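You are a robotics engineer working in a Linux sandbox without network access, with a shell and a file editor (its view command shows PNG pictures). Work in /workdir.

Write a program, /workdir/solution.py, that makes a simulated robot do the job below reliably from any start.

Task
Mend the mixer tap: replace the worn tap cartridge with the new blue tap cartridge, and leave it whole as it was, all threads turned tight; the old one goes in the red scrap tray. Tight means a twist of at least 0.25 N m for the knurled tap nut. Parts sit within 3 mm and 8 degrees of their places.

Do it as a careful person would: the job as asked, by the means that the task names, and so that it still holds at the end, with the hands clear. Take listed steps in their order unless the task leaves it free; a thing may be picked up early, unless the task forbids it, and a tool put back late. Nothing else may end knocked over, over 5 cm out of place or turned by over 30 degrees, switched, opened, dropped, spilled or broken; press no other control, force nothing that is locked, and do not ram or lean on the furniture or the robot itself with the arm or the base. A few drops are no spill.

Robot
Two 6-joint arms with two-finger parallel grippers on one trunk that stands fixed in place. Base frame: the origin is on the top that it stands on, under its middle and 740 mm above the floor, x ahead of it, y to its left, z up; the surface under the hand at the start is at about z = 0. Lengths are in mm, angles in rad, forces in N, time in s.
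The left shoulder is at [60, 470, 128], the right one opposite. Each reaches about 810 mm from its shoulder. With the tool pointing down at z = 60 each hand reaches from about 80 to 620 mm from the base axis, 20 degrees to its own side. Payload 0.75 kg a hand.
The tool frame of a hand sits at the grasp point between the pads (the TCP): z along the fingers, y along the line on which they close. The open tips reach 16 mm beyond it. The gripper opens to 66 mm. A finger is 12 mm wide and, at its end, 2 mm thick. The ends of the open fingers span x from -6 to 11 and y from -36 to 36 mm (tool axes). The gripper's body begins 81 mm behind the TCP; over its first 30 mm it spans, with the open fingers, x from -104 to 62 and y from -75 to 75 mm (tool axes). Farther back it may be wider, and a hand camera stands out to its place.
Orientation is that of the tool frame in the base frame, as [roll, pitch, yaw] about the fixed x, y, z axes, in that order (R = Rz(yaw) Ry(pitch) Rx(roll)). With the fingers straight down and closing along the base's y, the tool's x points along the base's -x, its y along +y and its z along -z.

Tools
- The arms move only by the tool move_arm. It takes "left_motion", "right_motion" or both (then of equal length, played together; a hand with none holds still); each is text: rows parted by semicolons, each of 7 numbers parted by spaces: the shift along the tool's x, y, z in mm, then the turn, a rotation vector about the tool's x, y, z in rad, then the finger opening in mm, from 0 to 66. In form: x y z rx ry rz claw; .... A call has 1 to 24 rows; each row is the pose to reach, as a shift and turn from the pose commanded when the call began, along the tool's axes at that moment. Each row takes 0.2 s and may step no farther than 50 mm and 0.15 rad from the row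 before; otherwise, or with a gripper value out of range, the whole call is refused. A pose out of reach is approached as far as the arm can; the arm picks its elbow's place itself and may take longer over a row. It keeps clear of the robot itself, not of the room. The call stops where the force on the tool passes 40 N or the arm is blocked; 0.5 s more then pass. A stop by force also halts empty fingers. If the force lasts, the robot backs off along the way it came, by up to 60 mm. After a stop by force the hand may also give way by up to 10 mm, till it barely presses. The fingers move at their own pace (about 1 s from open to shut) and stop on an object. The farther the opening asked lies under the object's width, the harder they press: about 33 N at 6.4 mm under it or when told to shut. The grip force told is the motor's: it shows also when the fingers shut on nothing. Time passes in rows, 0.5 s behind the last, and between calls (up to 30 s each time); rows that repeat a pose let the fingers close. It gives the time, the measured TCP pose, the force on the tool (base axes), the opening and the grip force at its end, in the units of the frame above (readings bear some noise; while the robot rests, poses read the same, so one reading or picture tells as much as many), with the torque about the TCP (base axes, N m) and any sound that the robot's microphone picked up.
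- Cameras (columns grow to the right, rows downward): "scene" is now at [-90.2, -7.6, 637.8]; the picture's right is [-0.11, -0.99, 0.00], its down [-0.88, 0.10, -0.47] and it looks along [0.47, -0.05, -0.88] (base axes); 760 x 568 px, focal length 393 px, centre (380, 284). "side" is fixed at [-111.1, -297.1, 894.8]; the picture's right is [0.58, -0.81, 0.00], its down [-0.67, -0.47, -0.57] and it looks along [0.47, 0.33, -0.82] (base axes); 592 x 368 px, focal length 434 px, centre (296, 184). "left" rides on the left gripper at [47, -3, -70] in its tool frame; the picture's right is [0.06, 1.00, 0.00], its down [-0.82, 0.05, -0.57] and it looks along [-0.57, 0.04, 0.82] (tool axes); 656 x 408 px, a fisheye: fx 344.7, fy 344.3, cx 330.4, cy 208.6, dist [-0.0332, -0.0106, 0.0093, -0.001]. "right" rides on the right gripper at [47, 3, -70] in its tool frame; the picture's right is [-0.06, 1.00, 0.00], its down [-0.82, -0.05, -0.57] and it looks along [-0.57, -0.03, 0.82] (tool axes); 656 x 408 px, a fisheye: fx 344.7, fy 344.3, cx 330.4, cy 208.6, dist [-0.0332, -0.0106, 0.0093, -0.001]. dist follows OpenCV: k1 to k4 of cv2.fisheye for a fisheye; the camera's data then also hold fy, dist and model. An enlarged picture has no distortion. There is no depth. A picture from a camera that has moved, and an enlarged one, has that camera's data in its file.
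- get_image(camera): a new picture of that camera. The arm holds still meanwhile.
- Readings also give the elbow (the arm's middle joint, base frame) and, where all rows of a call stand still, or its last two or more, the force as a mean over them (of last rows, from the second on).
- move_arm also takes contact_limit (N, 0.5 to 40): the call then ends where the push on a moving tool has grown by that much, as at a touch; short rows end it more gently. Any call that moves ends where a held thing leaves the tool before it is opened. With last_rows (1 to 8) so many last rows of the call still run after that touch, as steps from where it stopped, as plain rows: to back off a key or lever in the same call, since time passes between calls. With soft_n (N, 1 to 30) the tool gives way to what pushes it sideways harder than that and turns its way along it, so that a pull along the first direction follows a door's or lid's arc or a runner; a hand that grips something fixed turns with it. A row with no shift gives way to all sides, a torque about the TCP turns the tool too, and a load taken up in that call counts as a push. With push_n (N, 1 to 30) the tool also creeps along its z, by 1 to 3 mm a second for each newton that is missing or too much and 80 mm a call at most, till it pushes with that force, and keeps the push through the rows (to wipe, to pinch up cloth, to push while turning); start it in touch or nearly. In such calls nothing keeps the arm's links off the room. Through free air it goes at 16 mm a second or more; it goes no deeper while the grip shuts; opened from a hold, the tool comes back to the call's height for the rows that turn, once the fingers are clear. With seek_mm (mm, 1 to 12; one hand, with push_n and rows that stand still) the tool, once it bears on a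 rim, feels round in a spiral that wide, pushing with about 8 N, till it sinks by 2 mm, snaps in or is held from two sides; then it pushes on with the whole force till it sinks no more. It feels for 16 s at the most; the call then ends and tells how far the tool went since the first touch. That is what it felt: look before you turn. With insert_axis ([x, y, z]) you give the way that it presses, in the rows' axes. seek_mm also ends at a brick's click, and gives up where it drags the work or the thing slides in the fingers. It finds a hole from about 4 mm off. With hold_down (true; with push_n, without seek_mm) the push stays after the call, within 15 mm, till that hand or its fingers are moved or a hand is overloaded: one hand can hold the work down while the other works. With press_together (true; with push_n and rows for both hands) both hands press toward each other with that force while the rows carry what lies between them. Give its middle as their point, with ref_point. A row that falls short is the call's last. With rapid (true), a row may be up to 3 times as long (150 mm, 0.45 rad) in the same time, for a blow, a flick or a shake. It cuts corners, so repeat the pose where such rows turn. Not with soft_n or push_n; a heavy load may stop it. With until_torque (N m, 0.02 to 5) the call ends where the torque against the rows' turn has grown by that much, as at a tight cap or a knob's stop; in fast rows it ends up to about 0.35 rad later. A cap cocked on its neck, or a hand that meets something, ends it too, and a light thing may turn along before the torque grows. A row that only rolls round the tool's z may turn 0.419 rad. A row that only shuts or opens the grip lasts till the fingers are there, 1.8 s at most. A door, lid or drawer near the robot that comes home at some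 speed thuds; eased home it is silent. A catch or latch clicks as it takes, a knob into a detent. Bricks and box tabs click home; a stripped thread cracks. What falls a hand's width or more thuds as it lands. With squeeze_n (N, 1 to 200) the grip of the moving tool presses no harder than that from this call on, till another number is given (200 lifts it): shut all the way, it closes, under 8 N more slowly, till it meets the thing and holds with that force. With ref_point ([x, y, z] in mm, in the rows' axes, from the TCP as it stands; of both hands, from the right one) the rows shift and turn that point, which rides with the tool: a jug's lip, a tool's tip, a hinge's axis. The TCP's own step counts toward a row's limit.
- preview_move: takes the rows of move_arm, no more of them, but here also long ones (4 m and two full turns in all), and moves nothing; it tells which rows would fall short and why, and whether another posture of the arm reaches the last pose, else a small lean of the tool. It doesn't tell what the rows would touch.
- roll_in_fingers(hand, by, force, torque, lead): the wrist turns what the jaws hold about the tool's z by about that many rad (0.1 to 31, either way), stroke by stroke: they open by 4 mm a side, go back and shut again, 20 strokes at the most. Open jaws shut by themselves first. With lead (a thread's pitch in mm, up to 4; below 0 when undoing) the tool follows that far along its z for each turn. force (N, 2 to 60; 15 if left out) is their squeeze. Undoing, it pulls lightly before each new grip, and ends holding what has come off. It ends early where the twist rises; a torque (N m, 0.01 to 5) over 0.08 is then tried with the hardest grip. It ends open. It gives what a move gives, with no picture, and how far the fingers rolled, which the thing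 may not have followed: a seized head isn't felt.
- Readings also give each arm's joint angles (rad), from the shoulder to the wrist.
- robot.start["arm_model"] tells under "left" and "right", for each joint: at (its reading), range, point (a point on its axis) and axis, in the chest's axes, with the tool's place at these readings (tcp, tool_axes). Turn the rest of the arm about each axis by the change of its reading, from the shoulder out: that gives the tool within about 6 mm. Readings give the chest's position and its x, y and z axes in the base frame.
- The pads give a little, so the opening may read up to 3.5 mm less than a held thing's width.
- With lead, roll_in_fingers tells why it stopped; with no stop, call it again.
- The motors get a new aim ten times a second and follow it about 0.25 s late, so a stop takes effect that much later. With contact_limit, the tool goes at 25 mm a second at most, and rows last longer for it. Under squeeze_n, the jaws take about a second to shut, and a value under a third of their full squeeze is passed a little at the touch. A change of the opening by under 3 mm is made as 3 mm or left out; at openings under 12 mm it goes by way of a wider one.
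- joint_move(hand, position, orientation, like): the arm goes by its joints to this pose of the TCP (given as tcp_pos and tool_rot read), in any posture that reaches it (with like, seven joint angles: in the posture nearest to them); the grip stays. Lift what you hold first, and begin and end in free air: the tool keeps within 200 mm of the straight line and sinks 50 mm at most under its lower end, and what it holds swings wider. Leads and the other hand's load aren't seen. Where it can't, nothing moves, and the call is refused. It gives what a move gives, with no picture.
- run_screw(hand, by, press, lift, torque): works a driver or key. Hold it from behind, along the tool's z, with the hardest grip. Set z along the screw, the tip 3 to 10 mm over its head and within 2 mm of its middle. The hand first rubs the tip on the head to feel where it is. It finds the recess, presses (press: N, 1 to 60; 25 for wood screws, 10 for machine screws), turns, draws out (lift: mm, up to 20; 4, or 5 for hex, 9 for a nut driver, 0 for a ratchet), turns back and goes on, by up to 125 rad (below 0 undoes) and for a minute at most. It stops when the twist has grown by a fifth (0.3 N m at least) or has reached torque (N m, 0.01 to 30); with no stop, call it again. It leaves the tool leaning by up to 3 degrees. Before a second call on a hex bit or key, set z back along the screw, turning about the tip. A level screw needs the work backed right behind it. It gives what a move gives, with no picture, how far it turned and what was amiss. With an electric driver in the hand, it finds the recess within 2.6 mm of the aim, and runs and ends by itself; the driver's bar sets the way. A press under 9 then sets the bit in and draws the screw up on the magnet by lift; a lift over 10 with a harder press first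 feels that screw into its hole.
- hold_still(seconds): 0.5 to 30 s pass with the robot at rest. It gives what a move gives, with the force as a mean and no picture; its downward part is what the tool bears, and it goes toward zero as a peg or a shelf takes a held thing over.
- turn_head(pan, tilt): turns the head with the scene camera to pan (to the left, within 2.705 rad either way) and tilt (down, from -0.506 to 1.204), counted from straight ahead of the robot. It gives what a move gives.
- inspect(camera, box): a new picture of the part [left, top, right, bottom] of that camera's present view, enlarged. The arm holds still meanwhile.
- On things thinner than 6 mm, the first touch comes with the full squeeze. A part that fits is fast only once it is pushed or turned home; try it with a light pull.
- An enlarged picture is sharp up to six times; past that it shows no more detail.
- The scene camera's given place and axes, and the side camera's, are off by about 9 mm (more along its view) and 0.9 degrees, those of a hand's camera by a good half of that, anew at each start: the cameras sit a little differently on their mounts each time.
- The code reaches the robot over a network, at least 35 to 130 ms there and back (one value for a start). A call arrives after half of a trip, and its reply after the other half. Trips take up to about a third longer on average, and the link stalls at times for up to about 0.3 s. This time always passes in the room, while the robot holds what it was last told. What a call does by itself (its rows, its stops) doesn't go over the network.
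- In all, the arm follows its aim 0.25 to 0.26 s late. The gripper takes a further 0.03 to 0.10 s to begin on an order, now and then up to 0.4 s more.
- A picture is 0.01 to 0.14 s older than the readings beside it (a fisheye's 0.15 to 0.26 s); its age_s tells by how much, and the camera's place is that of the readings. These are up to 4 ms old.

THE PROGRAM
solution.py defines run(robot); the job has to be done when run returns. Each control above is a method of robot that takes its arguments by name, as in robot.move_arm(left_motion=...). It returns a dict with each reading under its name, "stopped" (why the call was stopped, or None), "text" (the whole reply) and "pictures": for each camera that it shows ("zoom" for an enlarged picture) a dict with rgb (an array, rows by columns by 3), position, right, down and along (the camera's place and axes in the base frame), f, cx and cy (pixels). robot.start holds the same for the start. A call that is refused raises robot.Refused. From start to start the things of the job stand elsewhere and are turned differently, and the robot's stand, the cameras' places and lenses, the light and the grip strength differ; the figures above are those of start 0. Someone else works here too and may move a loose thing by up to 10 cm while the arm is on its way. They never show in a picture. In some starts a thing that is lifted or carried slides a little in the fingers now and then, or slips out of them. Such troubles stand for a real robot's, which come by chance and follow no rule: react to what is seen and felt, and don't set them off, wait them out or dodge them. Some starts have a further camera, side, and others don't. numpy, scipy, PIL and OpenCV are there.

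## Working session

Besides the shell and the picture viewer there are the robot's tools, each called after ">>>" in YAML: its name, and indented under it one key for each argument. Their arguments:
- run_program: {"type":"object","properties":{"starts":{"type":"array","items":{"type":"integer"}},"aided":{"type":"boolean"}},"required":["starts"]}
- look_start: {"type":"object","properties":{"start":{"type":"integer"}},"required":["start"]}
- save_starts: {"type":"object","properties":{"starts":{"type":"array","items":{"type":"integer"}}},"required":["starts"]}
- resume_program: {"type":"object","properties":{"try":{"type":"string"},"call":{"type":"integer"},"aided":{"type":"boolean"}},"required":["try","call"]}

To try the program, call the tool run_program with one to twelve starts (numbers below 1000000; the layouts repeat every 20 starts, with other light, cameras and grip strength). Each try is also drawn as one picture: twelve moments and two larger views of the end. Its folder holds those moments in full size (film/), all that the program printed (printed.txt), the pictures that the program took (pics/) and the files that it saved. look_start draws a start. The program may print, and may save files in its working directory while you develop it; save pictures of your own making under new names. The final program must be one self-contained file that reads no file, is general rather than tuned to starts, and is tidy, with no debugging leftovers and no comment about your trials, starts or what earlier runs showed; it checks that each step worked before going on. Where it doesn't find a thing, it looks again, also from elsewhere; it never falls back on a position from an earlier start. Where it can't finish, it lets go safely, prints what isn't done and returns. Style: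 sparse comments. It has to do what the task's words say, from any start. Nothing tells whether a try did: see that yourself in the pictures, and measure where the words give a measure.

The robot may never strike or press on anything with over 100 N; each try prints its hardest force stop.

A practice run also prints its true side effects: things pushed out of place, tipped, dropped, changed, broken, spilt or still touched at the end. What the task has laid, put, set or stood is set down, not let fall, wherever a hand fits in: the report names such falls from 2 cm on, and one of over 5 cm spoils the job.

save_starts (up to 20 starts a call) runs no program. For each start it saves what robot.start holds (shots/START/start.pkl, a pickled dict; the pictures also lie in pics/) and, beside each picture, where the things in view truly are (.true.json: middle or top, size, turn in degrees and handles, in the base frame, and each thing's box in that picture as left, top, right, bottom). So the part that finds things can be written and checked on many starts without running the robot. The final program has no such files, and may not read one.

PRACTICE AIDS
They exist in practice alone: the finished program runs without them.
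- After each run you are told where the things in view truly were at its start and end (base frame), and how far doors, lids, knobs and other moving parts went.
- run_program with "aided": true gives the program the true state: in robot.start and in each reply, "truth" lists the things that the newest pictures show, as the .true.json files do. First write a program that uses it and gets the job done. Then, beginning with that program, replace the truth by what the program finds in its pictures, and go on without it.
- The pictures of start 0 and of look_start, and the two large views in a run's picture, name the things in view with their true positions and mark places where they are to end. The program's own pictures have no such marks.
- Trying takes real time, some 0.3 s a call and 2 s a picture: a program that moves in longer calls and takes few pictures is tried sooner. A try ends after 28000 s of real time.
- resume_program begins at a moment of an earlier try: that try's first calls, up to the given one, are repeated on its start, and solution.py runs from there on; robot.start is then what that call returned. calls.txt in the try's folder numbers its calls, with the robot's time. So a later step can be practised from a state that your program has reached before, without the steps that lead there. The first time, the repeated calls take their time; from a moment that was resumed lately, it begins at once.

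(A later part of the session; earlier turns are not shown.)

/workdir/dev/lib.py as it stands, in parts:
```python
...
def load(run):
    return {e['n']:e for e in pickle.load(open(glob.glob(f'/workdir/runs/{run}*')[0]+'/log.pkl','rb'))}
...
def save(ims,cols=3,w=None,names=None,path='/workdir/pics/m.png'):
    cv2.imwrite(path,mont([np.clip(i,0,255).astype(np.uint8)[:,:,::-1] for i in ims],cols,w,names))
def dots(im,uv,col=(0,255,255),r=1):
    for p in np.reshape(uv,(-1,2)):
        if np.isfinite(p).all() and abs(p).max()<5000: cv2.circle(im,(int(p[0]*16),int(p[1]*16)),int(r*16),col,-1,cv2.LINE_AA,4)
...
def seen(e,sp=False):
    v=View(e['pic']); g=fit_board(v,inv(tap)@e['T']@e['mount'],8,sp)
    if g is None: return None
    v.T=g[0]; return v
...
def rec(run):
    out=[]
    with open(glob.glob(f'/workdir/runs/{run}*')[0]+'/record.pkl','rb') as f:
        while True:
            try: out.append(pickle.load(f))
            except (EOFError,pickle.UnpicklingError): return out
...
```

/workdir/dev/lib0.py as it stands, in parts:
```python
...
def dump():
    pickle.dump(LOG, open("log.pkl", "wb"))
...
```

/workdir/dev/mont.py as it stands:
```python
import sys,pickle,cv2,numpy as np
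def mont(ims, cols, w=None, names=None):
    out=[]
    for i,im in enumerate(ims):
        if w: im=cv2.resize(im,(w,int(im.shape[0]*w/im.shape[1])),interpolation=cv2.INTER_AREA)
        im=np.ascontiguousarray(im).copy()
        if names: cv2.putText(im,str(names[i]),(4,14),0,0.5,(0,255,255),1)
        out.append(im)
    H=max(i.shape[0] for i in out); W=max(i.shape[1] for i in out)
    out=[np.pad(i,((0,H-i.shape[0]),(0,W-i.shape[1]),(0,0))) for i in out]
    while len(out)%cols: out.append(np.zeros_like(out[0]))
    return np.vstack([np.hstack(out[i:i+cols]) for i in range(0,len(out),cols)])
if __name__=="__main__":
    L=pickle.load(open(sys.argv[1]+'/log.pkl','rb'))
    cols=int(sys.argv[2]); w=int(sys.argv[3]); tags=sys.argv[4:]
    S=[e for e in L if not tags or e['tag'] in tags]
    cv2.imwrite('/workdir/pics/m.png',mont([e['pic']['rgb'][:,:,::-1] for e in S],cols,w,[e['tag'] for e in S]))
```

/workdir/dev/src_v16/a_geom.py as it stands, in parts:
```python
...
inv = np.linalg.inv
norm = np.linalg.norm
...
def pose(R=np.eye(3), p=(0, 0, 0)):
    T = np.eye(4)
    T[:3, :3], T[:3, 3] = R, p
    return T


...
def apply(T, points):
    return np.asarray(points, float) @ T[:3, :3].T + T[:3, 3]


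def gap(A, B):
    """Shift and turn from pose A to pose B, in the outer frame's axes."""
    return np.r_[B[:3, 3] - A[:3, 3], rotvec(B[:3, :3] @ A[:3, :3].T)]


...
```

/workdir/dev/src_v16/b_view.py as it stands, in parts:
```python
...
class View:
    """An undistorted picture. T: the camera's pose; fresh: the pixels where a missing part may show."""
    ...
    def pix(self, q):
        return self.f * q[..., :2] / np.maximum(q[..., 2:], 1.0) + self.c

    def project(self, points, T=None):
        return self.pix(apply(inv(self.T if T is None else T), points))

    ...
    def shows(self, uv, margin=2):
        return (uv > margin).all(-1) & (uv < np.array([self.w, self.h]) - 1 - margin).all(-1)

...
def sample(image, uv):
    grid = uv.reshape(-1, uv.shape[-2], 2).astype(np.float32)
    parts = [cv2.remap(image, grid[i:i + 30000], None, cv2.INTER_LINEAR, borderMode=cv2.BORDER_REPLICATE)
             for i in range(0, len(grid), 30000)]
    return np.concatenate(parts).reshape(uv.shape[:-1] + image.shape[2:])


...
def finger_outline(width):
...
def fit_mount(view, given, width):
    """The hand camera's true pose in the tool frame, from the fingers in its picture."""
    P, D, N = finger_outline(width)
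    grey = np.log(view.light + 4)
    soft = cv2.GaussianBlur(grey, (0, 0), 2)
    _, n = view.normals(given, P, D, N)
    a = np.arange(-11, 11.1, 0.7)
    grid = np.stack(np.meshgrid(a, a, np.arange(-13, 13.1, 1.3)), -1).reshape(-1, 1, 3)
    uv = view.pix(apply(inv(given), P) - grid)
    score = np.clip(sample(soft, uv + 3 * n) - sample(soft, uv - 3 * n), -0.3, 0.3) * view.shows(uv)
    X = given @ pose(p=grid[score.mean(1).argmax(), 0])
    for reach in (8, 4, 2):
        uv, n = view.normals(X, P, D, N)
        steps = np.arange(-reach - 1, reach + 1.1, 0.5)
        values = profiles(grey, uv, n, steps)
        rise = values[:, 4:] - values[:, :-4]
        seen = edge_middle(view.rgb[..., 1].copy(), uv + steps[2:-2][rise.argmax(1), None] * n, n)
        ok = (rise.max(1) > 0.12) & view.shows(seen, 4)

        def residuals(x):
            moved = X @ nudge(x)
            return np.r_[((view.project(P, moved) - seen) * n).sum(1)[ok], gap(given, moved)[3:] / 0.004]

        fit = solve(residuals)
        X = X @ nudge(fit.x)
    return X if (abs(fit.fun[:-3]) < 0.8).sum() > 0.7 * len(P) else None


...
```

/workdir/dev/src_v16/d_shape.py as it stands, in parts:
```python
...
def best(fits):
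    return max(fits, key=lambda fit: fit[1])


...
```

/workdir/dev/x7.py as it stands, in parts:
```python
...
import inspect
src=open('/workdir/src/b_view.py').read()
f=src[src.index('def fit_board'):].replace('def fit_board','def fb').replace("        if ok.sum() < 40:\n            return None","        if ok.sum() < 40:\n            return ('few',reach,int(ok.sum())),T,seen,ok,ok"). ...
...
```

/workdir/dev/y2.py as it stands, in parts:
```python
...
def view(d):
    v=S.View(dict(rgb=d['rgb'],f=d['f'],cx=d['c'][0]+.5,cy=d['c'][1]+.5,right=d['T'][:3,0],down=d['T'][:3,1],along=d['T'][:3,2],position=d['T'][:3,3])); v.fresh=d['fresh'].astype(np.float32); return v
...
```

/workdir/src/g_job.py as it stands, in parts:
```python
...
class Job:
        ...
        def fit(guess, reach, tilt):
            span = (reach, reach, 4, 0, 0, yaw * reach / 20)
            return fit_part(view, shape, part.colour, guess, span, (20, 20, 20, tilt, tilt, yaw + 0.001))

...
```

```bash
cd /workdir && cat > dev/y3.py <<'EOF'
exec(open('/workdir/dev/lib.py').read())
say=lambda *a:None
R=rec('056_start146')
ims=[]
M=R[10]['mount']
print('mount',M)
for n in (4,74,97,102,205):
    e=R[n]; v=View(e['reply']['pictures']['zoom'])
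    k=max(i for i in range(1,n) if 'right_tcp_pos' in R[i]['reply']); r=R[k]['reply']
    read=pose(Rotation.from_euler('xyz',r['right_tool_rot']).as_matrix(),r['right_tcp_pos'])
    given=inv(read)@v.T; w=r['right_grip_width']
    X=fit_mount(v,given,w)
    print(n,w,'given',given[:3,3],'fit',None if X is None else (X[:3,3],np.degrees(gap(given,X)[3:])))
    im=(np.clip(v.rgb/255,0,1)**0.5*255).astype(np.uint8).copy()
    im=cv2.resize(im,None,fx=2,fy=2,interpolation=cv2.INTER_CUBIC)
    dots(im,v.project(finger_outline(w)[0],M)*2+0.5,(0,255,255),1.5)
    if X is not None: dots(im,v.project(finger_outline(w)[0],X)*2+0.5,(255,0,0),1.0)
    ims.append(im)
save(ims[:2],cols=1,path='/tmp/m.png')
EOF
python dev/y3.py
```

```text
mount [[ -0.03  -0.82  -0.57  53.72]
 [  1.    -0.03  -0.02  -2.05]
 [ -0.    -0.57   0.82 -69.03]
 [  0.     0.     0.     1.  ]]
4 66.1 given [ 45.     3.06 -64.41] fit (array([ 53.72,  -2.05, -69.03]), array([-0.05,  0.01, -1.55]))
74 66.1 given [ 44.86   2.69 -64.18] fit None
97 45.1 given [ 44.95   2.9  -64.27] fit (array([ 54.46,   2.74, -79.49]), array([-0.33,  1.71,  0.58]))
102 44.8 given [ 44.82   3.15 -64.26] fit (array([ 54.54,   3.08, -78.88]), array([-0.11,  1.51,  0.58]))
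205 30.5 given [ 45.08   2.8  -64.06] fit None
```

View /tmp/m.png

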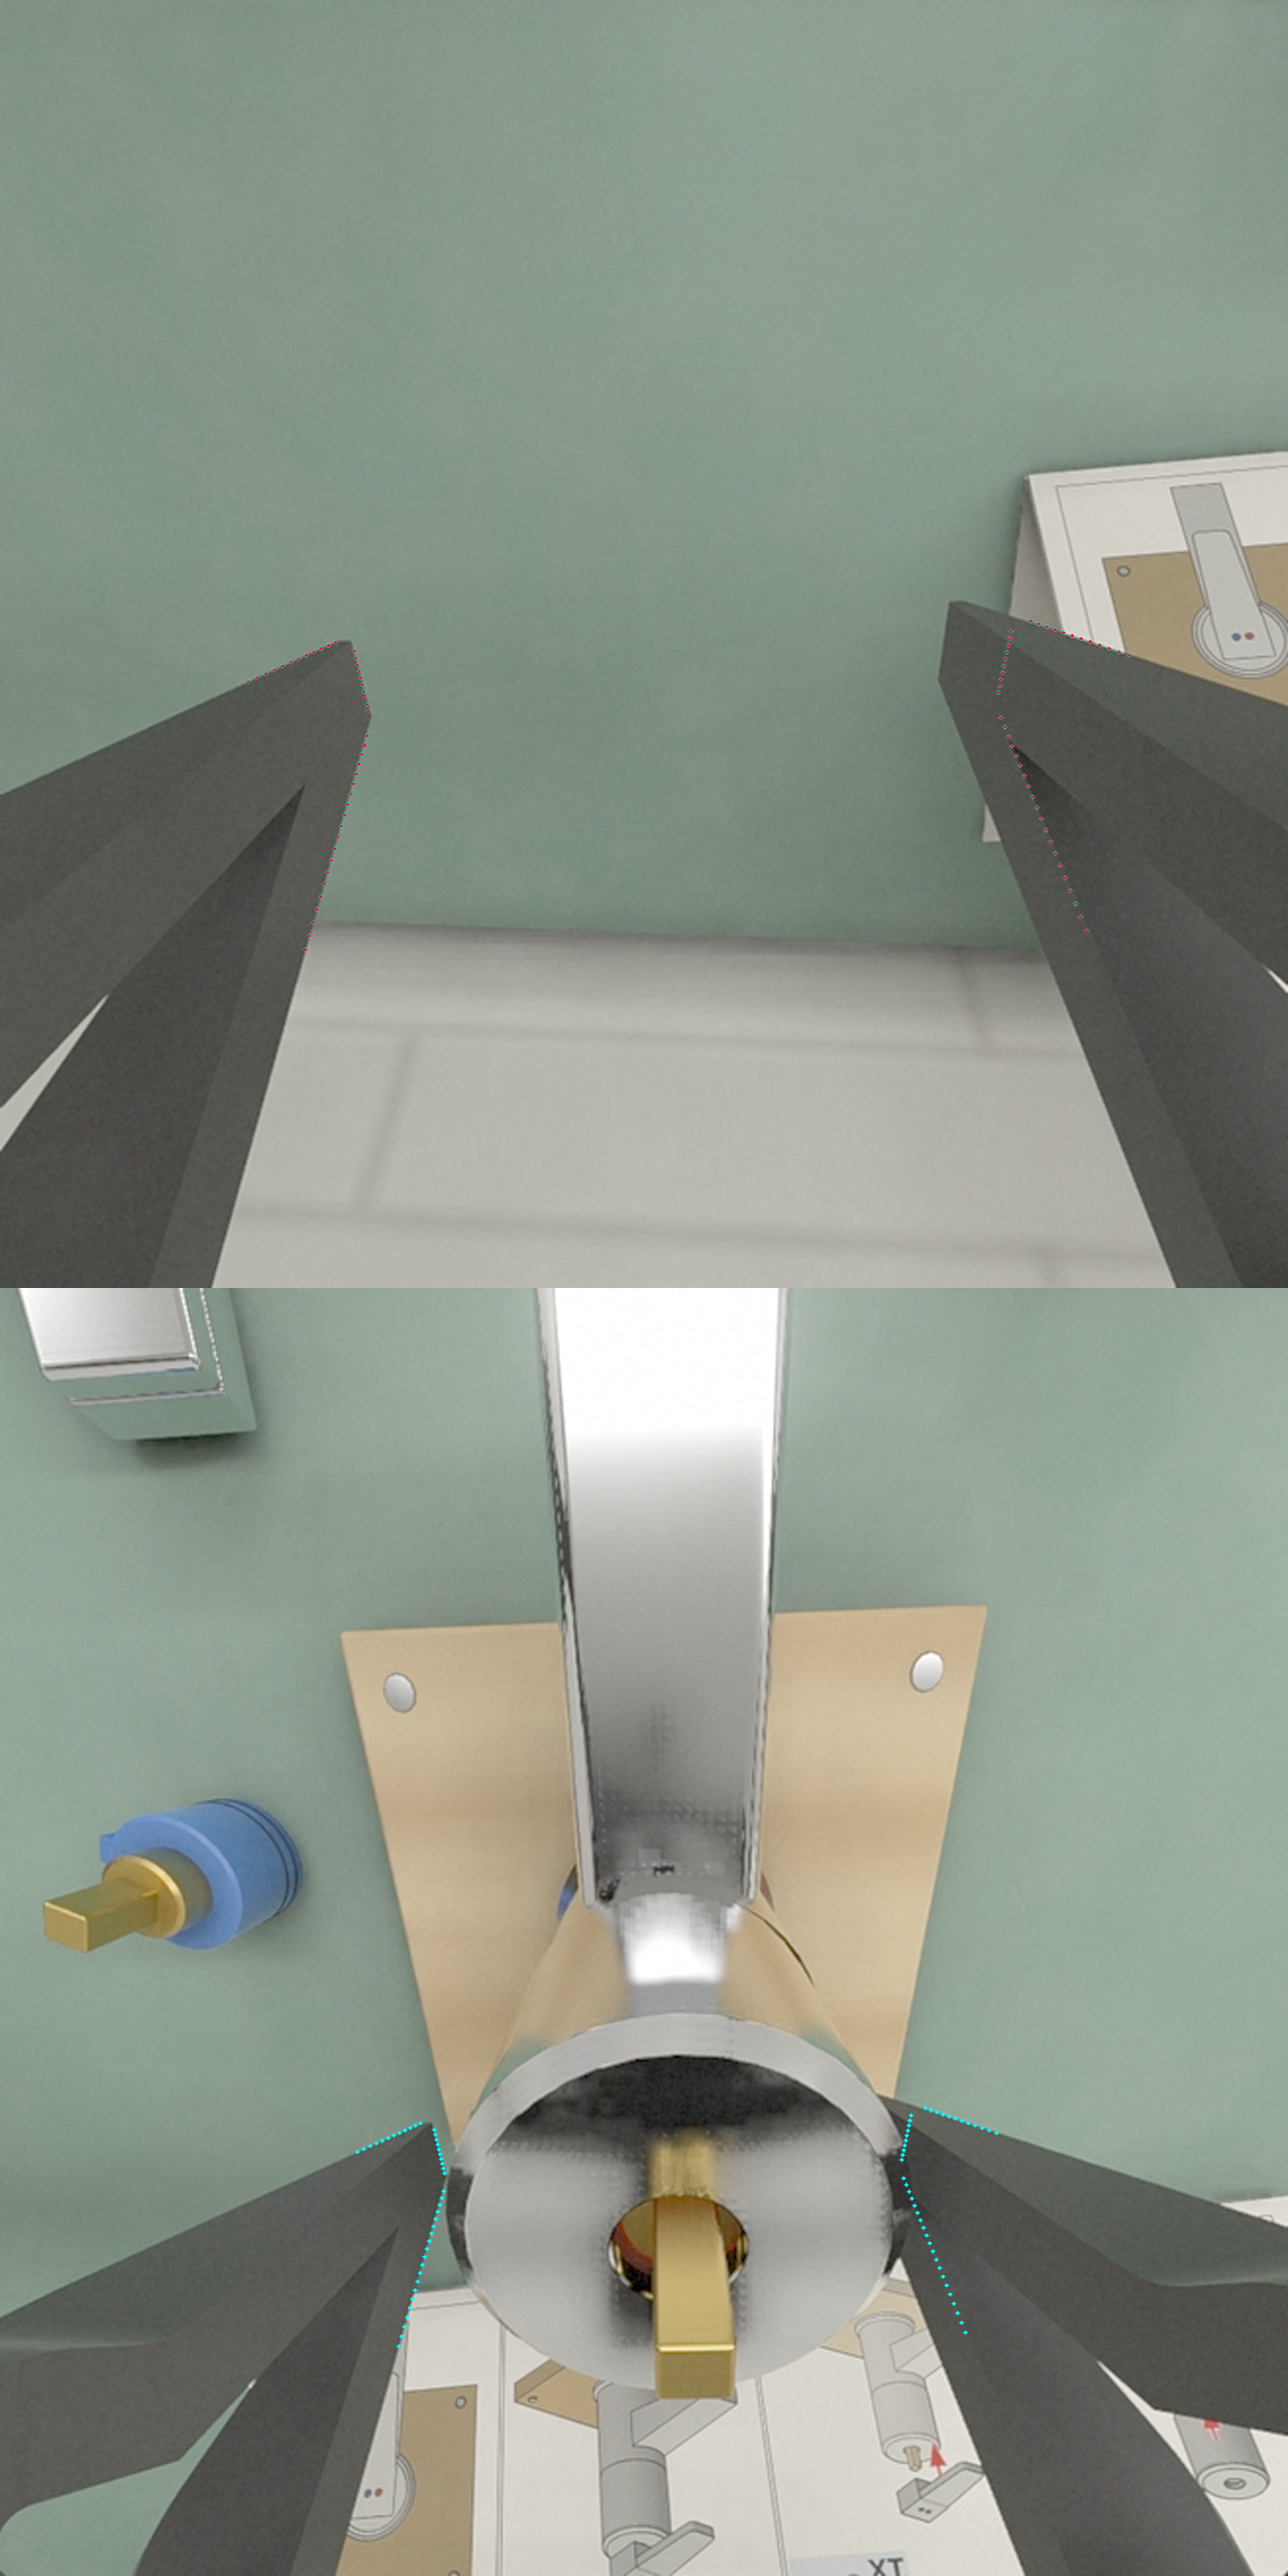

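```bash
cd /workdir && cat > dev/y4.py <<'EOF'
exec(open('/workdir/dev/lib.py').read())
say=lambda *a:None
import os
items=[];seen=set()
for f in sorted(glob.glob('/workdir/runs/*/record.pkl'))[::-1]:
    s=f.split('start')[1].split('/')[0]
    if s in seen: continue
    R=[]
    try:
        with open(f,'rb') as h:
            for i in range(8): R.append(pickle.load(h))
    except Exception: pass
    got=False
    for n,e in enumerate(R):
        if n and e.get('name')=='inspect' and e['kw'].get('box')==[140,70,520,290]:
            side=e['kw']['camera']
            k=max(i for i in range(1,n) if 'right_tcp_pos' in R[i]['reply']); r=R[k]['reply']
            read=pose(Rotation.from_euler('xyz',r[side+'_tool_rot']).as_matrix(),r[side+'_tcp_pos'])
            items.append((s,side,e['reply']['pictures']['zoom'],read,r[side+'_grip_width'])); got=True
    if got: seen.add(s)
pickle.dump(items,open('/workdir/dev/calib.pkl','wb'))
print(len(items),len(seen))
EOF
python dev/y4.py; ls -la dev/calib.pkl; df -h /workdir | tail -1
```

```text
73 36
-rw-r--r-- 1 agent agent 94289352 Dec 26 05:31 dev/calib.pkl
/dev/vda        252G   15G   67G  18% /
```

```bash
cd /workdir && ls shots | tr '\n' ' '; echo; ls runs | wc -l; ls runs/*/pics/002_zoom.png | sed 's/.*start\([0-9]*\).*/\1/' | sort -n | uniq | tr '\n' ' '; head -8 runs/054_start340/calls.txt | cut -c1-250; cat runs/054_start340/pics/000_right.json
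```

```text
0 1 10 11 12 13 14 15 16 17 18 19 2 200 201 202 203 204 205 206 207 208 209 210 211 212 213 214 215 216 217 218 219 220 221 222 223 224 225 226 227 228 229 230 231 232 233 234 235 236 237 238 239 240 241 242 243 244 245 246 247 248 249 250 251 252 253 254 255 256 257 258 259 260 261 262 263 264 265 266 267 268 269 270 271 272 273 274 275 276 277 278 279 280 281 282 283 284 285 286 287 288 289 290 291 292 293 294 295 296 297 298 299 3 4 5 6 7 8 9 
97
90 91 92 93 94 95 96 97 98 99 100 101 114 115 116 117 118 119 120 121 122 123 124 125 126 127 128 129 130 131 132 133 134 135 136 137 140 141 142 143 144 145 146 147 300 301 302 303 304 305 306 307 308 309 310 311 312 313 314 315 316 317 318 319 323 325 330 331 332 333 334 335 336 337 338 339 340 341 342 343 344 346 347 348 349 352 355 358 1 1.4 s move_arm
2 1.5 s inspect
3 4.0 s move_arm
4 4.1 s inspect
5 5.7 s turn_head
6 6.8 s hold_still
7 6.9 s get_image
8 7.3 s inspect
{"position": [255.4, -284.0, 385.3], "right": [0.0556, 0.9984, -0.0082], "down": [0.8241, -0.0413, 0.5648], "along": [0.5636, -0.0382, -0.8251], "f": 344.7, "cx": 330.4, "cy": 208.6, "fy": 344.3, "dist": [-0.0332, -0.0106, 0.0093, -0.001], "model": "fisheye", "age_s": 0.215}
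```

```bash
cd /workdir && cat > dev/y5.py <<'EOF'
exec(open('/workdir/dev/lib.py').read())
say=lambda *a:None
items=pickle.load(open('/workdir/dev/calib.pkl','rb'))
D=[]
for s,side,p,read,w in items:
    v=View(p); given=inv(read)@v.T
    X=fit_mount(v,given,w)
    if X is None: print(s,side,None); continue
    d=(inv(given)@X)[:3,3]; D.append(d)
    print(s,side,'given',given[:3,3],'true',X[:3,3],'d',d,np.degrees(gap(given,X)[3:]))
print(np.mean(D,0),np.std(D,0),abs(np.array(D)).max(0))
EOF
python dev/y5.py
```

```text
147 left given [ 46.46  -2.62 -69.57] true [ 49.25  -2.42 -70.27] d [ 0.38 -1.87 -2.16] [-0.   -0.04 -0.01]
147 right given [ 47.84   3.79 -69.66] true [ 45.6    4.57 -67.48] d [0.91 0.54 3.04] [-0.2  -0.48  1.11]
146 left given [ 47.08  -1.68 -69.52] true [ 47.21  -4.25 -77.62] d [-2.56  4.42 -6.8 ] [ 1.15 -0.09  0.08]
146 right given [ 45.     3.06 -64.41] true [ 53.72  -2.05 -69.03] d [-5.63 -4.23 -8.6 ] [-0.05  0.01 -1.55]
145 left given [ 47.49  -3.34 -69.23] true [ 46.19  -2.2  -67.22] d [ 1.06 -0.04  2.43] [ 0.68 -0.1  -0.05]
145 right given [ 45.88   2.65 -69.57] true [ 41.92   3.65 -70.69] d [1.23 3.83 1.33] [-0.33 -0.81 -0.25]
144 left given [ 47.38  -3.22 -69.58] true [ 48.34  -6.09 -71.13] d [-2.8  -0.03 -1.92] [ 1.23 -0.76  0.03]
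144 right given [ 46.49   2.71 -69.46] true [ 52.06  -0.04 -70.83] d [-3.07 -3.64 -4.22] [0.38 0.13 0.02]
143 left given [ 47.87  -2.47 -69.46] true [ 51.63  -1.56 -67.77] d [ 1.13 -4.   -0.74] [ 0.05 -0.03 -0.69]
143 right given [ 47.93   1.7  -69.46] true [ 43.2   -2.29 -70.5 ] d [-3.7   4.66  2.  ] [ 0.55 -0.96  0.95]
142 left given [ 47.41  -1.69 -69.57] true [ 47.01  -1.52 -71.49] d [ 0.14  1.44 -1.34] [-0.07 -0.65  0.26]
142 right given [ 48.64   2.37 -69.61] true [ 40.81   2.32 -57.24] d [ 0.41 -0.71 14.62] [-0.08 -1.89 -0.02]
141 left given [ 47.75  -2.37 -69.47] true [ 48.64  -2.17 -80.38] d [ 0.26  5.55 -9.43] [ 0.59  0.59 -0.22]
141 right given [ 47.99   2.02 -69.76] true [ 50.05   1.89 -64.22] d [-0.26 -4.87  3.35] [ 0.12 -0.08 -0.52]
140 left None
140 left None
140 left given [ 47.28  -2.18 -69.51] true [ 39.34   2.07 -56.99] d [ 3.78 -0.49 14.94] [-0.19 -1.36  0.08]
355 left given [ 47.46  -1.88 -69.49] true [ 46.54  -5.73 -67.83] d [-3.9  -0.4   1.76] [ 1.28 -0.03 -0.12]
355 right given [ 48.38   2.79 -69.71] true [ 48.61   4.58 -71.06] d [ 1.78  0.5  -1.3 ] [-0.93 -0.06  0.02]
349 left given [ 47.35  -2.4  -69.44] true [ 50.17   0.79 -78.61] d [ 3.36  3.13 -9.01] [-0.55  0.08  0.04]
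349 right given [ 48.09   2.18 -69.75] true [ 46.64   4.94 -59.5 ] d [ 2.85 -4.85  9.12] [-1.14 -1.05  0.3 ]
339 left given [ 46.62  -3.24 -69.55] true [ 45.2   -3.27 -70.11] d [-0.11  1.48  0.36] [ 0.62 -0.5   0.05]
339 right given [ 47.32   3.93 -69.76] true [ 50.43   3.85 -77.72] d [-0.27  2.05 -8.29] [-0.54  0.22  0.12]
338 left given [ 45.9   -2.62 -68.92] true [ 53.4    2.09 -81.28] d [  5.14   1.18 -14.26] [-0.87  0.13 -0.31]
338 right given [ 47.48   3.87 -69.34] true [ 51.04   0.84 -70.94] d [-3.23 -1.85 -3.24] [ 0.01 -0.2   0.24]
337 left given [ 46.54  -2.98 -69.66] true [ 54.77  -0.77 -72.46] d [ 2.7  -4.99 -6.94] [-0.02  0.58 -0.03]
337 right given [ 47.81   4.22 -69.42] true [ 45.31   0.85 -63.96] d [-3.22 -0.93  6.02] [ 0.52 -0.83  0.8 ]
336 left given [ 47.95  -2.98 -70.04] true [ 46.67  -1.65 -63.92] d [ 1.25 -2.4   5.79] [ 0.08 -0.25 -0.28]
336 right given [ 46.85   1.89 -69.66] true [ 52.11   3.55 -67.89] d [ 1.34 -5.4  -1.61] [-0.66  0.04 -0.3 ]
335 left given [ 47.03  -3.68 -69.86] true [ 47.12  -3.15 -67.75] d [ 0.53 -1.26  1.69] [ 0.36 -0.34  0.13]
335 right given [ 46.28   3.31 -69.42] true [ 52.48   3.14 -78.2 ] d [ -0.54  -0.03 -10.74] [-0.38  0.58  0.12]
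334 left given [ 45.86  -2.22 -67.  ] true [ 54.82   0.6  -80.14] d [  3.36   0.38 -15.8 ] [-0.44  0.8  -0.01]
334 right given [ 47.81   1.76 -69.55] true [ 52.28  -0.2  -76.3 ] d [-2.21  0.32 -8.02] [0.02 0.09 0.22]
333 left given [ 46.57  -3.13 -69.33] true [ 44.9   -0.23 -70.49] d [2.79 2.18 0.11] [-0.1  -0.22 -0.26]
333 right given [ 47.55   3.82 -69.64] true [ 43.45   3.33 -66.34] d [-0.23  1.46  5.07] [-0.73 -0.68  0.26]
332 left given [ 47.24  -2.16 -69.59] true [ 49.76  -2.47 -71.77] d [-0.16 -0.82 -3.24] [-0.03 -0.03  0.11]
332 right given [ 48.09   3.47 -69.75] true [ 41.73   3.81 -68.61] d [0.73 4.52 4.58] [-0.49 -1.05 -0.49]
331 left given [ 46.44  -3.52 -69.48] true [ 43.18  -5.71 -67.97] d [-2.38  1.69  3.03] [ 0.46 -1.01  0.15]
331 right given [ 46.96   3.98 -69.36] true [ 46.83   7.09 -66.15] d [ 3.12 -1.9   2.6 ] [-1.32 -0.41 -0.25]
330 left given [ 46.38  -3.28 -69.53] true [ 46.57  -4.75 -63.79] d [-1.47 -3.53  4.52] [ 1.06 -0.04 -0.1 ]
330 right given [ 47.1    3.97 -69.61] true [ 45.     1.65 -67.14] d [-2.19  0.4   3.31] [-0.09 -0.42 -0.16]
325 left given [ 47.75  -3.89 -69.38] true [ 43.05  -5.83 -73.09] d [-2.21  5.88 -0.39] [ 1.13 -0.91  0.29]
325 right given [ 45.84   2.57 -69.57] true [ 48.93  -1.74 -76.64] d [-4.5   1.76 -7.41] [0.64 0.3  0.25]
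305 left given [ 48.25  -2.71 -69.36] true [ 49.63  -2.38 -73.75] d [ 0.42  1.41 -4.37] [0.9  0.16 0.33]
305 right given [ 47.83   1.96 -69.87] true [ 45.76   3.98 -68.42] d [2.14 0.76 2.3 ] [-0.9  -0.24  0.01]
303 left given [ 46.85  -3.56 -69.53] true [ 48.57  -3.5  -79.35] d [ 0.16  4.25 -9.01] [ 0.06 -0.01  0.47]
303 right given [ 46.9    3.46 -69.74] true [ 50.9    6.03 -69.97] d [ 2.31 -3.25 -2.58] [-0.65  0.08 -0.25]
127 left given [ 46.22  -2.65 -69.47] true [ 44.58  -0.97 -67.4 ] d [1.59 0.24 2.69] [-0.03 -0.19 -0.6 ]
127 right given [ 47.4    3.54 -69.86] true [ 55.72   1.35 -78.24] d [ -2.68  -1.89 -11.55] [0.28 0.04 0.73]
137 left given [ 46.96  -3.69 -69.14] true [ 42.85  -2.25 -65.99] d [1.19 1.61 4.99] [ 0.44 -1.34 -0.46]
137 right given [ 45.94   3.39 -69.38] true [ 52.46  -1.97 -78.7 ] d [ -5.72   0.29 -11.19] [0.9  0.21 0.2 ]
136 left given [ 46.61  -3.3  -69.36] true [ 47.56  -4.57 -76.67] d [-1.22  3.36 -6.57] [ 0.75  0.   -0.04]
136 right given [ 46.69   3.82 -69.45] true [ 45.15   3.48 -67.23] d [-0.25 -0.01  2.71] [-0.13 -0.15 -0.14]
135 left given [ 47.67  -2.34 -69.48] true [ 47.85  -3.65 -78.86] d [-1.29  5.19 -7.82] [ 0.4  -0.09  0.21]
135 right given [ 47.66   1.59 -69.82] true [ 46.27   2.75 -65.96] d [ 1.24 -1.14  3.91] [-0.15 -0.08  0.45]
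134 left given [ 47.23  -3.67 -69.4 ] true [ 44.61  -0.66 -63.77] d [ 2.85 -0.93  6.22] [-0.15 -1.11 -0.01]
134 right given [ 46.14   3.33 -69.9 ] true [ 50.22   4.85 -69.08] d [ 1.27 -3.88 -1.72] [-0.78 -0.05 -1.03]
133 left given [ 48.34  -2.37 -69.46] true [ 45.77  -3.1  -72.57] d [-0.89  3.86 -1.08] [ 0.11 -0.58  0.01]
133 right given [ 47.69   1.91 -69.56] true [ 50.45   1.17 -75.08] d [-0.9   0.96 -6.08] [-0.05  0.28 -0.24]
132 left given [ 46.84  -1.92 -69.51] true [ 50.31  -0.84 -72.96] d [ 1.28 -0.8  -4.78] [-0.04  0.57 -0.13]
132 right given [ 48.58   3.17 -69.5 ] true [ 41.43   1.77 -65.58] d [-0.97  3.66  7.36] [ 0.15 -1.23 -0.32]
131 left given [ 46.79  -3.62 -69.49] true [ 46.32   0.51 -68.61] d [4.1  0.08 1.14] [-0.03  0.17 -0.32]
131 right given [ 46.19   3.61 -69.66] true [ 49.62   3.67 -68.95] d [-0.15 -3.21 -1.39] [-0.41 -0.17 -0.34]
130 left given [ 47.09  -2.15 -69.68] true [ 45.63  -3.1  -66.47] d [-1.04 -0.7   3.44] [ 0.67 -0.14  0.14]
130 right given [ 48.21   2.91 -69.74] true [ 54.     0.83 -76.72] d [-2.43 -0.63 -8.96] [0.19 0.08 0.18]
129 left given [ 47.93  -3.57 -69.68] true [ 55.35  -3.59 -74.46] d [ 0.43 -3.3  -8.18] [0.98 0.57 0.5 ]
129 right given [ 46.07   2.39 -69.28] true [ 43.67   1.04 -70.68] d [-1.21  2.83  0.29] [ 0.42 -0.42  0.45]
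128 left given [ 47.15  -2.16 -69.64] true [ 51.27  -3.08 -78.13] d [-0.67  1.47 -9.34] [0.41 0.23 0.19]
128 right given [ 47.99   2.59 -69.85] true [ 47.72   2.26 -70.83] d [-0.31  0.8  -0.63] [-0.46 -0.08  0.9 ]
126 left given [ 46.93  -2.33 -69.59] true [ 46.01  -4.8  -63.26] d [-2.51 -3.02  5.62] [ 0.53 -0.2   0.04]
126 right given [ 48.41   3.33 -69.5 ] true [ 42.36   1.67 -68.33] d [-1.29  4.35  4.49] [ 0.05 -0.64 -0.01]
123 left given [ 48.03  -2.45 -69.45] true [ 41.03  -5.12 -64.45] d [-3.09  2.72  8.01] [ 1.01 -1.51  0.37]
123 right given [ 48.55   1.52 -69.15] true [ 41.86   1.47 -70.55] d [0.35 6.27 2.69] [ 0.02 -0.79 -0.03]
[-0.19  0.29 -1.06] [2.28 2.86 6.34] [ 5.72  6.27 15.8 ]
```

```bash
cd /workdir && grep -h "RECOVER" runs/*/log.txt | sed 's/\[.*//' | sort | uniq -c | sort -rn; grep -l "cartridge was not gripped" runs/*/log.txt; grep -h "in hand worn" runs/*/log.txt | awk '{print $7}' | sort -n | awk '{a[NR]=$1} END{print a[1],a[int(NR*0.05)],a[int(NR/2)],a[int(NR*0.95)],a[NR],NR}'; cat src/a_geom.py; cat dev/final.py
```

```text
      9 ! RECOVER worn cartridge the worn cartridge slipped out of the fingers 
      9 ! RECOVER ring the ring slipped out of the fingers 
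      9 ! RECOVER blue cartridge the blue cartridge slipped out of the fingers 
      8 ! RECOVER nut the nut slipped out of the fingers 
      5 ! RECOVER blue cartridge the blue cartridge is out of reach 
      4 ! RECOVER worn cartridge the worn cartridge was not gripped 
      4 ! RECOVER worn cartridge the worn cartridge is out of reach 
      4 ! RECOVER nut the nut was not found 
      4 ! RECOVER nut the nut is out of reach 
      2 ! RECOVER worn cartridge the worn cartridge was not found 
      2 ! RECOVER nut the nut was not gripped 
      2 ! RECOVER dome the dome slipped out of the fingers 
      1 ! RECOVER lever the lever slipped out of the fingers 
      1 ! RECOVER lever the lever is not home 
runs/056_start146/log.txt
-18.0 -12.4 0.4 3.1 88.4 309
"""Mend the mixer tap: strip it, swap the cartridge, build it up again."""
import collections
import contextlib
import copy
import itertools
import re

import cv2
import numpy as np
from scipy.optimize import least_squares
from scipy.spatial.transform import Rotation

inv = np.linalg.inv
norm = np.linalg.norm
DOWN = np.diag([-1.0, 1.0, -1.0])
UP = np.array([0.0, 0.0, 1.0])


class Trouble(Exception):
    """A step did not work."""


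class Lost(Trouble):
    """The part is no longer in the fingers."""


# ---------------------------------------------------------------- geometry

def turn(vector):
    return Rotation.from_rotvec(vector).as_matrix()


def rotvec(R):
    return Rotation.from_matrix(R).as_rotvec()


def pose(R=np.eye(3), p=(0, 0, 0)):
    T = np.eye(4)
    T[:3, :3], T[:3, 3] = R, p
    return T


def shift(x=0.0, y=0.0, z=0.0):
    return pose(p=(x, y, z))


def nudge(v):
    return pose(turn(v[3:6]), v[:3])


def upright(p, yaw=0.0):
    return pose(turn(yaw * UP), p)


def pitch(angle):
    return pose(turn([0, angle, 0]))


def bank(angle):
    return pose(turn([angle, 0, 0]))


def spin(angle):
    return pose(turn(angle * UP))


def downward(p, yaw=0.0):
    return pose(turn(yaw * UP) @ DOWN, p)


def apply(T, points):
    return np.asarray(points, float) @ T[:3, :3].T + T[:3, 3]


def gap(A, B):
    """Shift and turn from pose A to pose B, in the outer frame's axes."""
    return np.r_[B[:3, 3] - A[:3, 3], rotvec(B[:3, :3] @ A[:3, :3].T)]


def blend(A, B, t):
    d = gap(A, B) * t
    return pose(turn(d[3:]) @ A[:3, :3], A[:3, 3] + d[:3])


def heading(T):
    return np.arctan2(T[1, 0], T[0, 0])


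def wrap(a):
    return (a + np.pi) % (2 * np.pi) - np.pi


def unit(v):
    return v / norm(v, axis=-1, keepdims=True)


def block(*ranges):
    return np.stack(np.meshgrid(*[np.linspace(*r) for r in ranges]), -1).reshape(-1, len(ranges))


# builds the final solution.py: the sources without the development lines
import glob,re
out=[]
for f in sorted(glob.glob('/workdir/src/[a-y]_*.py')):
    out+=[l for l in open(f) if not re.match(r'\s*say\(',l)]
s=''.join(out).rstrip('\n')+'\n'
assert not re.search(r'\b(say|show|traceback)\(|\.true\(p',s)
open('/workdir/solution.py','w').write(s); compile(s,'s','exec'); print(len(out),'lines')
```

```bash
cd /workdir && python - <<'EOF'
p='src/b_view.py'; s=open(p).read()
old=s[s.index('    a = np.arange(-11, 11.1, 0.7)'):s.index('    for reach in (8, 4, 2):')]
new='''    a, found = np.arange(-14, 14.1, 0.7), []
    for depth in np.arange(-30, 30.1, 1.3):
        grid = np.stack(np.meshgrid(a, a, depth), -1).reshape(-1, 1, 3)
        uv = view.pix(apply(inv(given), P) - grid)
        score = (np.clip(sample(soft, uv + 3 * n) - sample(soft, uv - 3 * n), -0.3, 0.6) * view.shows(uv)).mean(1)
        found.append((given @ pose(p=grid[score.argmax(), 0]), score.max()))
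    X = best(found)[0]
'''
s=s.replace(old,new)
s=s.replace('''    return X if (abs(fit.fun[:-3]) < 0.8).sum() > 0.7 * len(P) else None
''','''    fit_mount.stat = (rise.max(1), ok, fit.fun[:-3])
    return X if (abs(fit.fun[:-3]) < 0.8).sum() > 0.7 * len(P) else None
''')
open(p,'w').write(s)
EOF
grep -n "def best" -A3 src/*.py
cat > dev/y5.py <<'EOF'
exec(open('/workdir/dev/lib.py').read())
say=lambda *a:None
items=pickle.load(open('/workdir/dev/calib.pkl','rb'))
rng=np.random.default_rng(0)
for s,side,p,read,w in items:
    v=View(p); given=inv(read)@v.T
    t=time.time(); X=fit_mount(v,given,w); t=time.time()-t
    if X is None: print(s,side,None); continue
    rise,ok,res=fit_mount.stat; good=ok.copy(); good[ok]=abs(res)<0.8
    d=(inv(given)@X)[:3,3]
    G=given@pose(p=d-rng.choice([-1,1],3)*[9,9,24]); Y=fit_mount(v,G,w)
    print(s,side,'d',d,'good',good.reshape(2,-1).mean(1),'rise q25',np.percentile(rise.reshape(2,-1),25,axis=1),'pert',None if Y is None else round(norm(gap(X,Y)[:3]),2),round(t,1))
EOF
python dev/y5.py
```

```text
src/d_shape.py:77:def best_guess(view, shape, guesses, blur):
src/d_shape.py-78-    """Of poses that differ little, the one whose edges fall best on the picture's, and its score."""
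src/d_shape.py-79-    guesses = inv(view.T) @ np.array(guesses)
src/d_shape.py-80-    P, D = shape.edges(inv(guesses[len(guesses) // 2])[:3, 3])
--
src/d_shape.py:136:def best(fits):
src/d_shape.py-137-    return max(fits, key=lambda fit: fit[1])
src/d_shape.py-138-
src/d_shape.py-139-
147 left d [ 0.38 -1.87 -2.16] good [1. 1.] rise q25 [0.54 0.61] pert 0.0 0.7
147 right d [0.91 0.54 3.04] good [1.   0.98] rise q25 [0.47 0.44] pert 0.0 0.7
146 left d [-2.56  4.42 -6.8 ] good [1. 1.] rise q25 [0.49 0.48] pert 0.0 0.7
146 right d [ -1.98  -0.86 -18.54] good [1.   0.98] rise q25 [0.51 0.39] pert 0.0 0.8
145 left d [ 1.05 -0.02  2.43] good [1.   0.81] rise q25 [0.62 0.18] pert 0.02 0.7
145 right d [1.23 3.83 1.33] good [1.   0.98] rise q25 [0.41 0.39] pert 0.0 0.7
144 left d [-2.8  -0.04 -1.92] good [1. 1.] rise q25 [0.65 0.67] pert 0.0 0.7
144 right d [-3.06 -3.63 -4.22] good [1.   0.98] rise q25 [0.56 0.48] pert 0.0 0.7
143 left d [ 1.12 -3.99 -0.74] good [1. 1.] rise q25 [0.63 0.67] pert 0.01 0.8
143 right d [-3.7   4.65  2.  ] good [1.  0.9] rise q25 [0.51 0.79] pert 0.0 0.7
142 left d [ 0.14  1.44 -1.34] good [1. 1.] rise q25 [0.6  0.63] pert 0.0 0.7
142 right d [ 0.41 -0.71 14.61] good [0.9  0.93] rise q25 [0.47 0.32] pert 0.0 0.7
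141 left d [ 0.26  5.54 -9.43] good [1. 1.] rise q25 [0.47 0.47] pert 0.0 0.7
141 right d [-0.26 -4.87  3.35] good [1.   0.98] rise q25 [0.51 0.45] pert 0.0 0.7
140 left None
140 left d [ 3.78 -0.18 15.72] good [0.83 0.93] rise q25 [0.37 0.58] pert 0.01 0.7
140 left d [ 3.77 -0.48 14.94] good [0.93 0.9 ] rise q25 [0.58 0.42] pert 0.01 0.7
355 left d [-3.9  -0.39  1.76] good [1. 1.] rise q25 [0.48 0.48] pert 0.0 0.8
355 right d [ 1.78  0.5  -1.3 ] good [1.   0.93] rise q25 [0.5 0.7] pert 0.0 0.7
349 left d [ 3.35  3.13 -9.01] good [1. 1.] rise q25 [0.61 0.6 ] pert 0.0 0.7
349 right d [ 2.85 -4.84  9.13] good [0.95 0.98] rise q25 [0.54 0.47] pert 0.01 0.7
339 left d [-0.11  1.47  0.36] good [1.   0.98] rise q25 [0.55 0.5 ] pert 0.0 0.7
339 right d [-0.28  2.05 -8.29] good [1.   0.98] rise q25 [0.49 0.49] pert 0.0 0.7
338 left d [  5.13   1.18 -14.26] good [1. 1.] rise q25 [0.56 0.59] pert 0.0 0.7
338 right d [-3.23 -1.84 -3.24] good [1. 1.] rise q25 [0.56 0.64] pert 0.0 0.7
337 left d [ 2.7  -4.99 -6.94] good [1. 1.] rise q25 [0.54 0.6 ] pert 0.0 0.7
337 right d [-3.23 -0.93  6.02] good [1. 1.] rise q25 [0.43 0.47] pert 0.01 0.7
336 left d [ 1.25 -2.4   5.79] good [1. 1.] rise q25 [0.53 0.55] pert 0.01 0.7
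336 right d [ 1.33 -5.4  -1.61] good [1. 1.] rise q25 [0.54 0.4 ] pert 0.0 0.7
335 left d [ 0.53 -1.26  1.69] good [1. 1.] rise q25 [0.66 0.68] pert 0.0 0.8
335 right d [ -0.53  -0.05 -10.73] good [1.  0.9] rise q25 [0.49 0.7 ] pert 0.0 0.7
334 left d [  3.36   0.38 -15.8 ] good [1.   0.76] rise q25 [0.55 0.54] pert 0.0 0.7
334 right d [-2.21  0.32 -8.02] good [1. 1.] rise q25 [0.53 0.49] pert 0.0 0.6
333 left d [2.79 2.18 0.11] good [1. 1.] rise q25 [0.54 0.56] pert 0.0 0.7
333 right d [-0.23  1.47  5.07] good [1. 1.] rise q25 [0.41 0.4 ] pert 0.0 0.7
332 left d [-0.17 -0.82 -3.24] good [1. 1.] rise q25 [0.57 0.59] pert 0.0 0.7
332 right d [0.73 4.52 4.58] good [1. 1.] rise q25 [0.52 0.56] pert 0.0 0.7
331 left d [-2.38  1.69  3.03] good [1. 1.] rise q25 [0.48 0.45] pert 0.0 0.7
331 right d [ 3.12 -1.9   2.6 ] good [1. 1.] rise q25 [0.51 0.54] pert 0.0 0.7
330 left d [-1.47 -3.53  4.52] good [1.  0.9] rise q25 [0.5  0.55] pert 0.0 0.7
330 right d [-2.19  0.4   3.31] good [1.   0.93] rise q25 [0.54 0.35] pert 0.0 0.7
325 left d [-2.21  5.88 -0.39] good [1.  0.9] rise q25 [0.55 0.29] pert 0.0 0.6
325 right d [-4.49  1.76 -7.41] good [1. 1.] rise q25 [0.36 0.93] pert 0.0 0.8
305 left d [ 0.39  1.41 -4.37] good [1.   0.71] rise q25 [0.52 0.14] pert 0.0 0.7
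305 right d [2.14 0.76 2.3 ] good [1.   0.98] rise q25 [0.43 0.74] pert 0.0 0.7
303 left d [ 0.16  4.25 -9.01] good [1. 1.] rise q25 [0.53 0.52] pert 0.0 0.7
303 right d [ 2.31 -3.25 -2.58] good [1. 1.] rise q25 [0.5  0.76] pert 0.0 0.7
127 left d [1.59 0.24 2.69] good [1. 1.] rise q25 [0.57 0.62] pert 0.0 0.6
127 right d [ -2.68  -1.89 -11.55] good [1. 1.] rise q25 [0.52 0.51] pert 0.0 0.7
137 left d [1.19 1.61 4.99] good [1. 1.] rise q25 [0.47 0.49] pert 0.0 0.7
137 right d [ -5.72   0.29 -11.19] good [1. 1.] rise q25 [0.4  0.45] pert 0.0 0.7
136 left d [-1.22  3.36 -6.57] good [1. 1.] rise q25 [0.57 0.56] pert 0.0 0.7
136 right d [-0.25 -0.01  2.71] good [1. 1.] rise q25 [0.49 0.35] pert 0.0 0.7
135 left d [-1.29  5.19 -7.82] good [1. 1.] rise q25 [0.45 0.46] pert 0.01 0.7
135 right d [ 1.24 -1.14  3.91] good [1. 1.] rise q25 [0.44 0.62] pert 0.0 0.7
134 left d [ 2.85 -0.94  6.22] good [1.   0.86] rise q25 [0.44 0.28] pert 0.0 0.7
134 right d [ 1.27 -3.88 -1.72] good [1.   0.98] rise q25 [0.58 0.59] pert 0.0 0.7
133 left d [-0.89  3.85 -1.08] good [1. 1.] rise q25 [0.52 0.58] pert 0.0 0.7
133 right d [-0.9   0.96 -6.08] good [1. 1.] rise q25 [0.56 0.52] pert 0.0 0.7
132 left d [ 1.28 -0.8  -4.78] good [1. 1.] rise q25 [0.64 0.63] pert 0.0 0.7
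132 right d [-0.97  3.66  7.36] good [1. 1.] rise q25 [0.52 0.53] pert 0.01 0.7
131 left d [4.1  0.08 1.14] good [1. 1.] rise q25 [0.51 0.52] pert 0.0 0.7
131 right d [-0.15 -3.21 -1.39] good [1. 1.] rise q25 [0.57 0.62] pert 0.0 0.7
130 left d [-1.04 -0.7   3.44] good [1.   0.98] rise q25 [0.59 0.65] pert 0.0 0.7
130 right d [-2.42 -0.62 -8.96] good [1.   0.95] rise q25 [0.53 0.38] pert 0.01 0.7
129 left d [ 0.43 -3.3  -8.18] good [1. 1.] rise q25 [0.53 0.68] pert 0.0 0.7
129 right d [-1.22  2.83  0.29] good [1. 1.] rise q25 [0.46 0.43] pert 0.0 0.8
128 left d [-0.67  1.46 -9.34] good [1. 1.] rise q25 [0.62 0.64] pert 0.0 0.7
128 right d [-0.32  0.8  -0.63] good [1.   0.98] rise q25 [0.52 1.06] pert 0.0 0.7
126 left d [-2.51 -3.02  5.62] good [1. 1.] rise q25 [0.48 0.51] pert 0.0 0.7
126 right d [-1.29  4.34  4.49] good [1.   0.93] rise q25 [0.52 0.58] pert 0.0 0.7
123 left d [-3.09  2.72  8.01] good [1.   0.98] rise q25 [0.6  0.55] pert 0.01 0.7
123 right d [0.35 6.28 2.69] good [1.   0.98] rise q25 [0.4  0.64] pert 0.0 0.7
```

```bash
cd /workdir && cat > dev/y6.py <<'EOF'
exec(open('/workdir/dev/lib.py').read())
say=lambda *a:None
items=pickle.load(open('/workdir/dev/calib.pkl','rb'))
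ims=[]
pick=[i for i in items if (i[0],i[1]) in (('140','left'),('305','left'),('334','left'),('142','right'))]
M=None
for s,side,p,read,w in pick[::-1]:
    v=View(p); given=inv(read)@v.T
    X=fit_mount(v,given,w); M=M if X is None else X
    rise,ok,res=fit_mount.stat; good=ok.copy(); good[ok]=abs(res)<0.8
    im=(np.clip(v.rgb/255,0,1)**0.6*255).astype(np.uint8).copy()
    uv=v.project(finger_outline(w)[0],M)
    dots(im,uv[good],(0,255,255),1.2); dots(im,uv[~good],(255,0,0),1.2); ims.append(im)
save(ims,cols=3,path='/tmp/m.png')
EOF
python dev/y6.py
```

```text
(no output)
```

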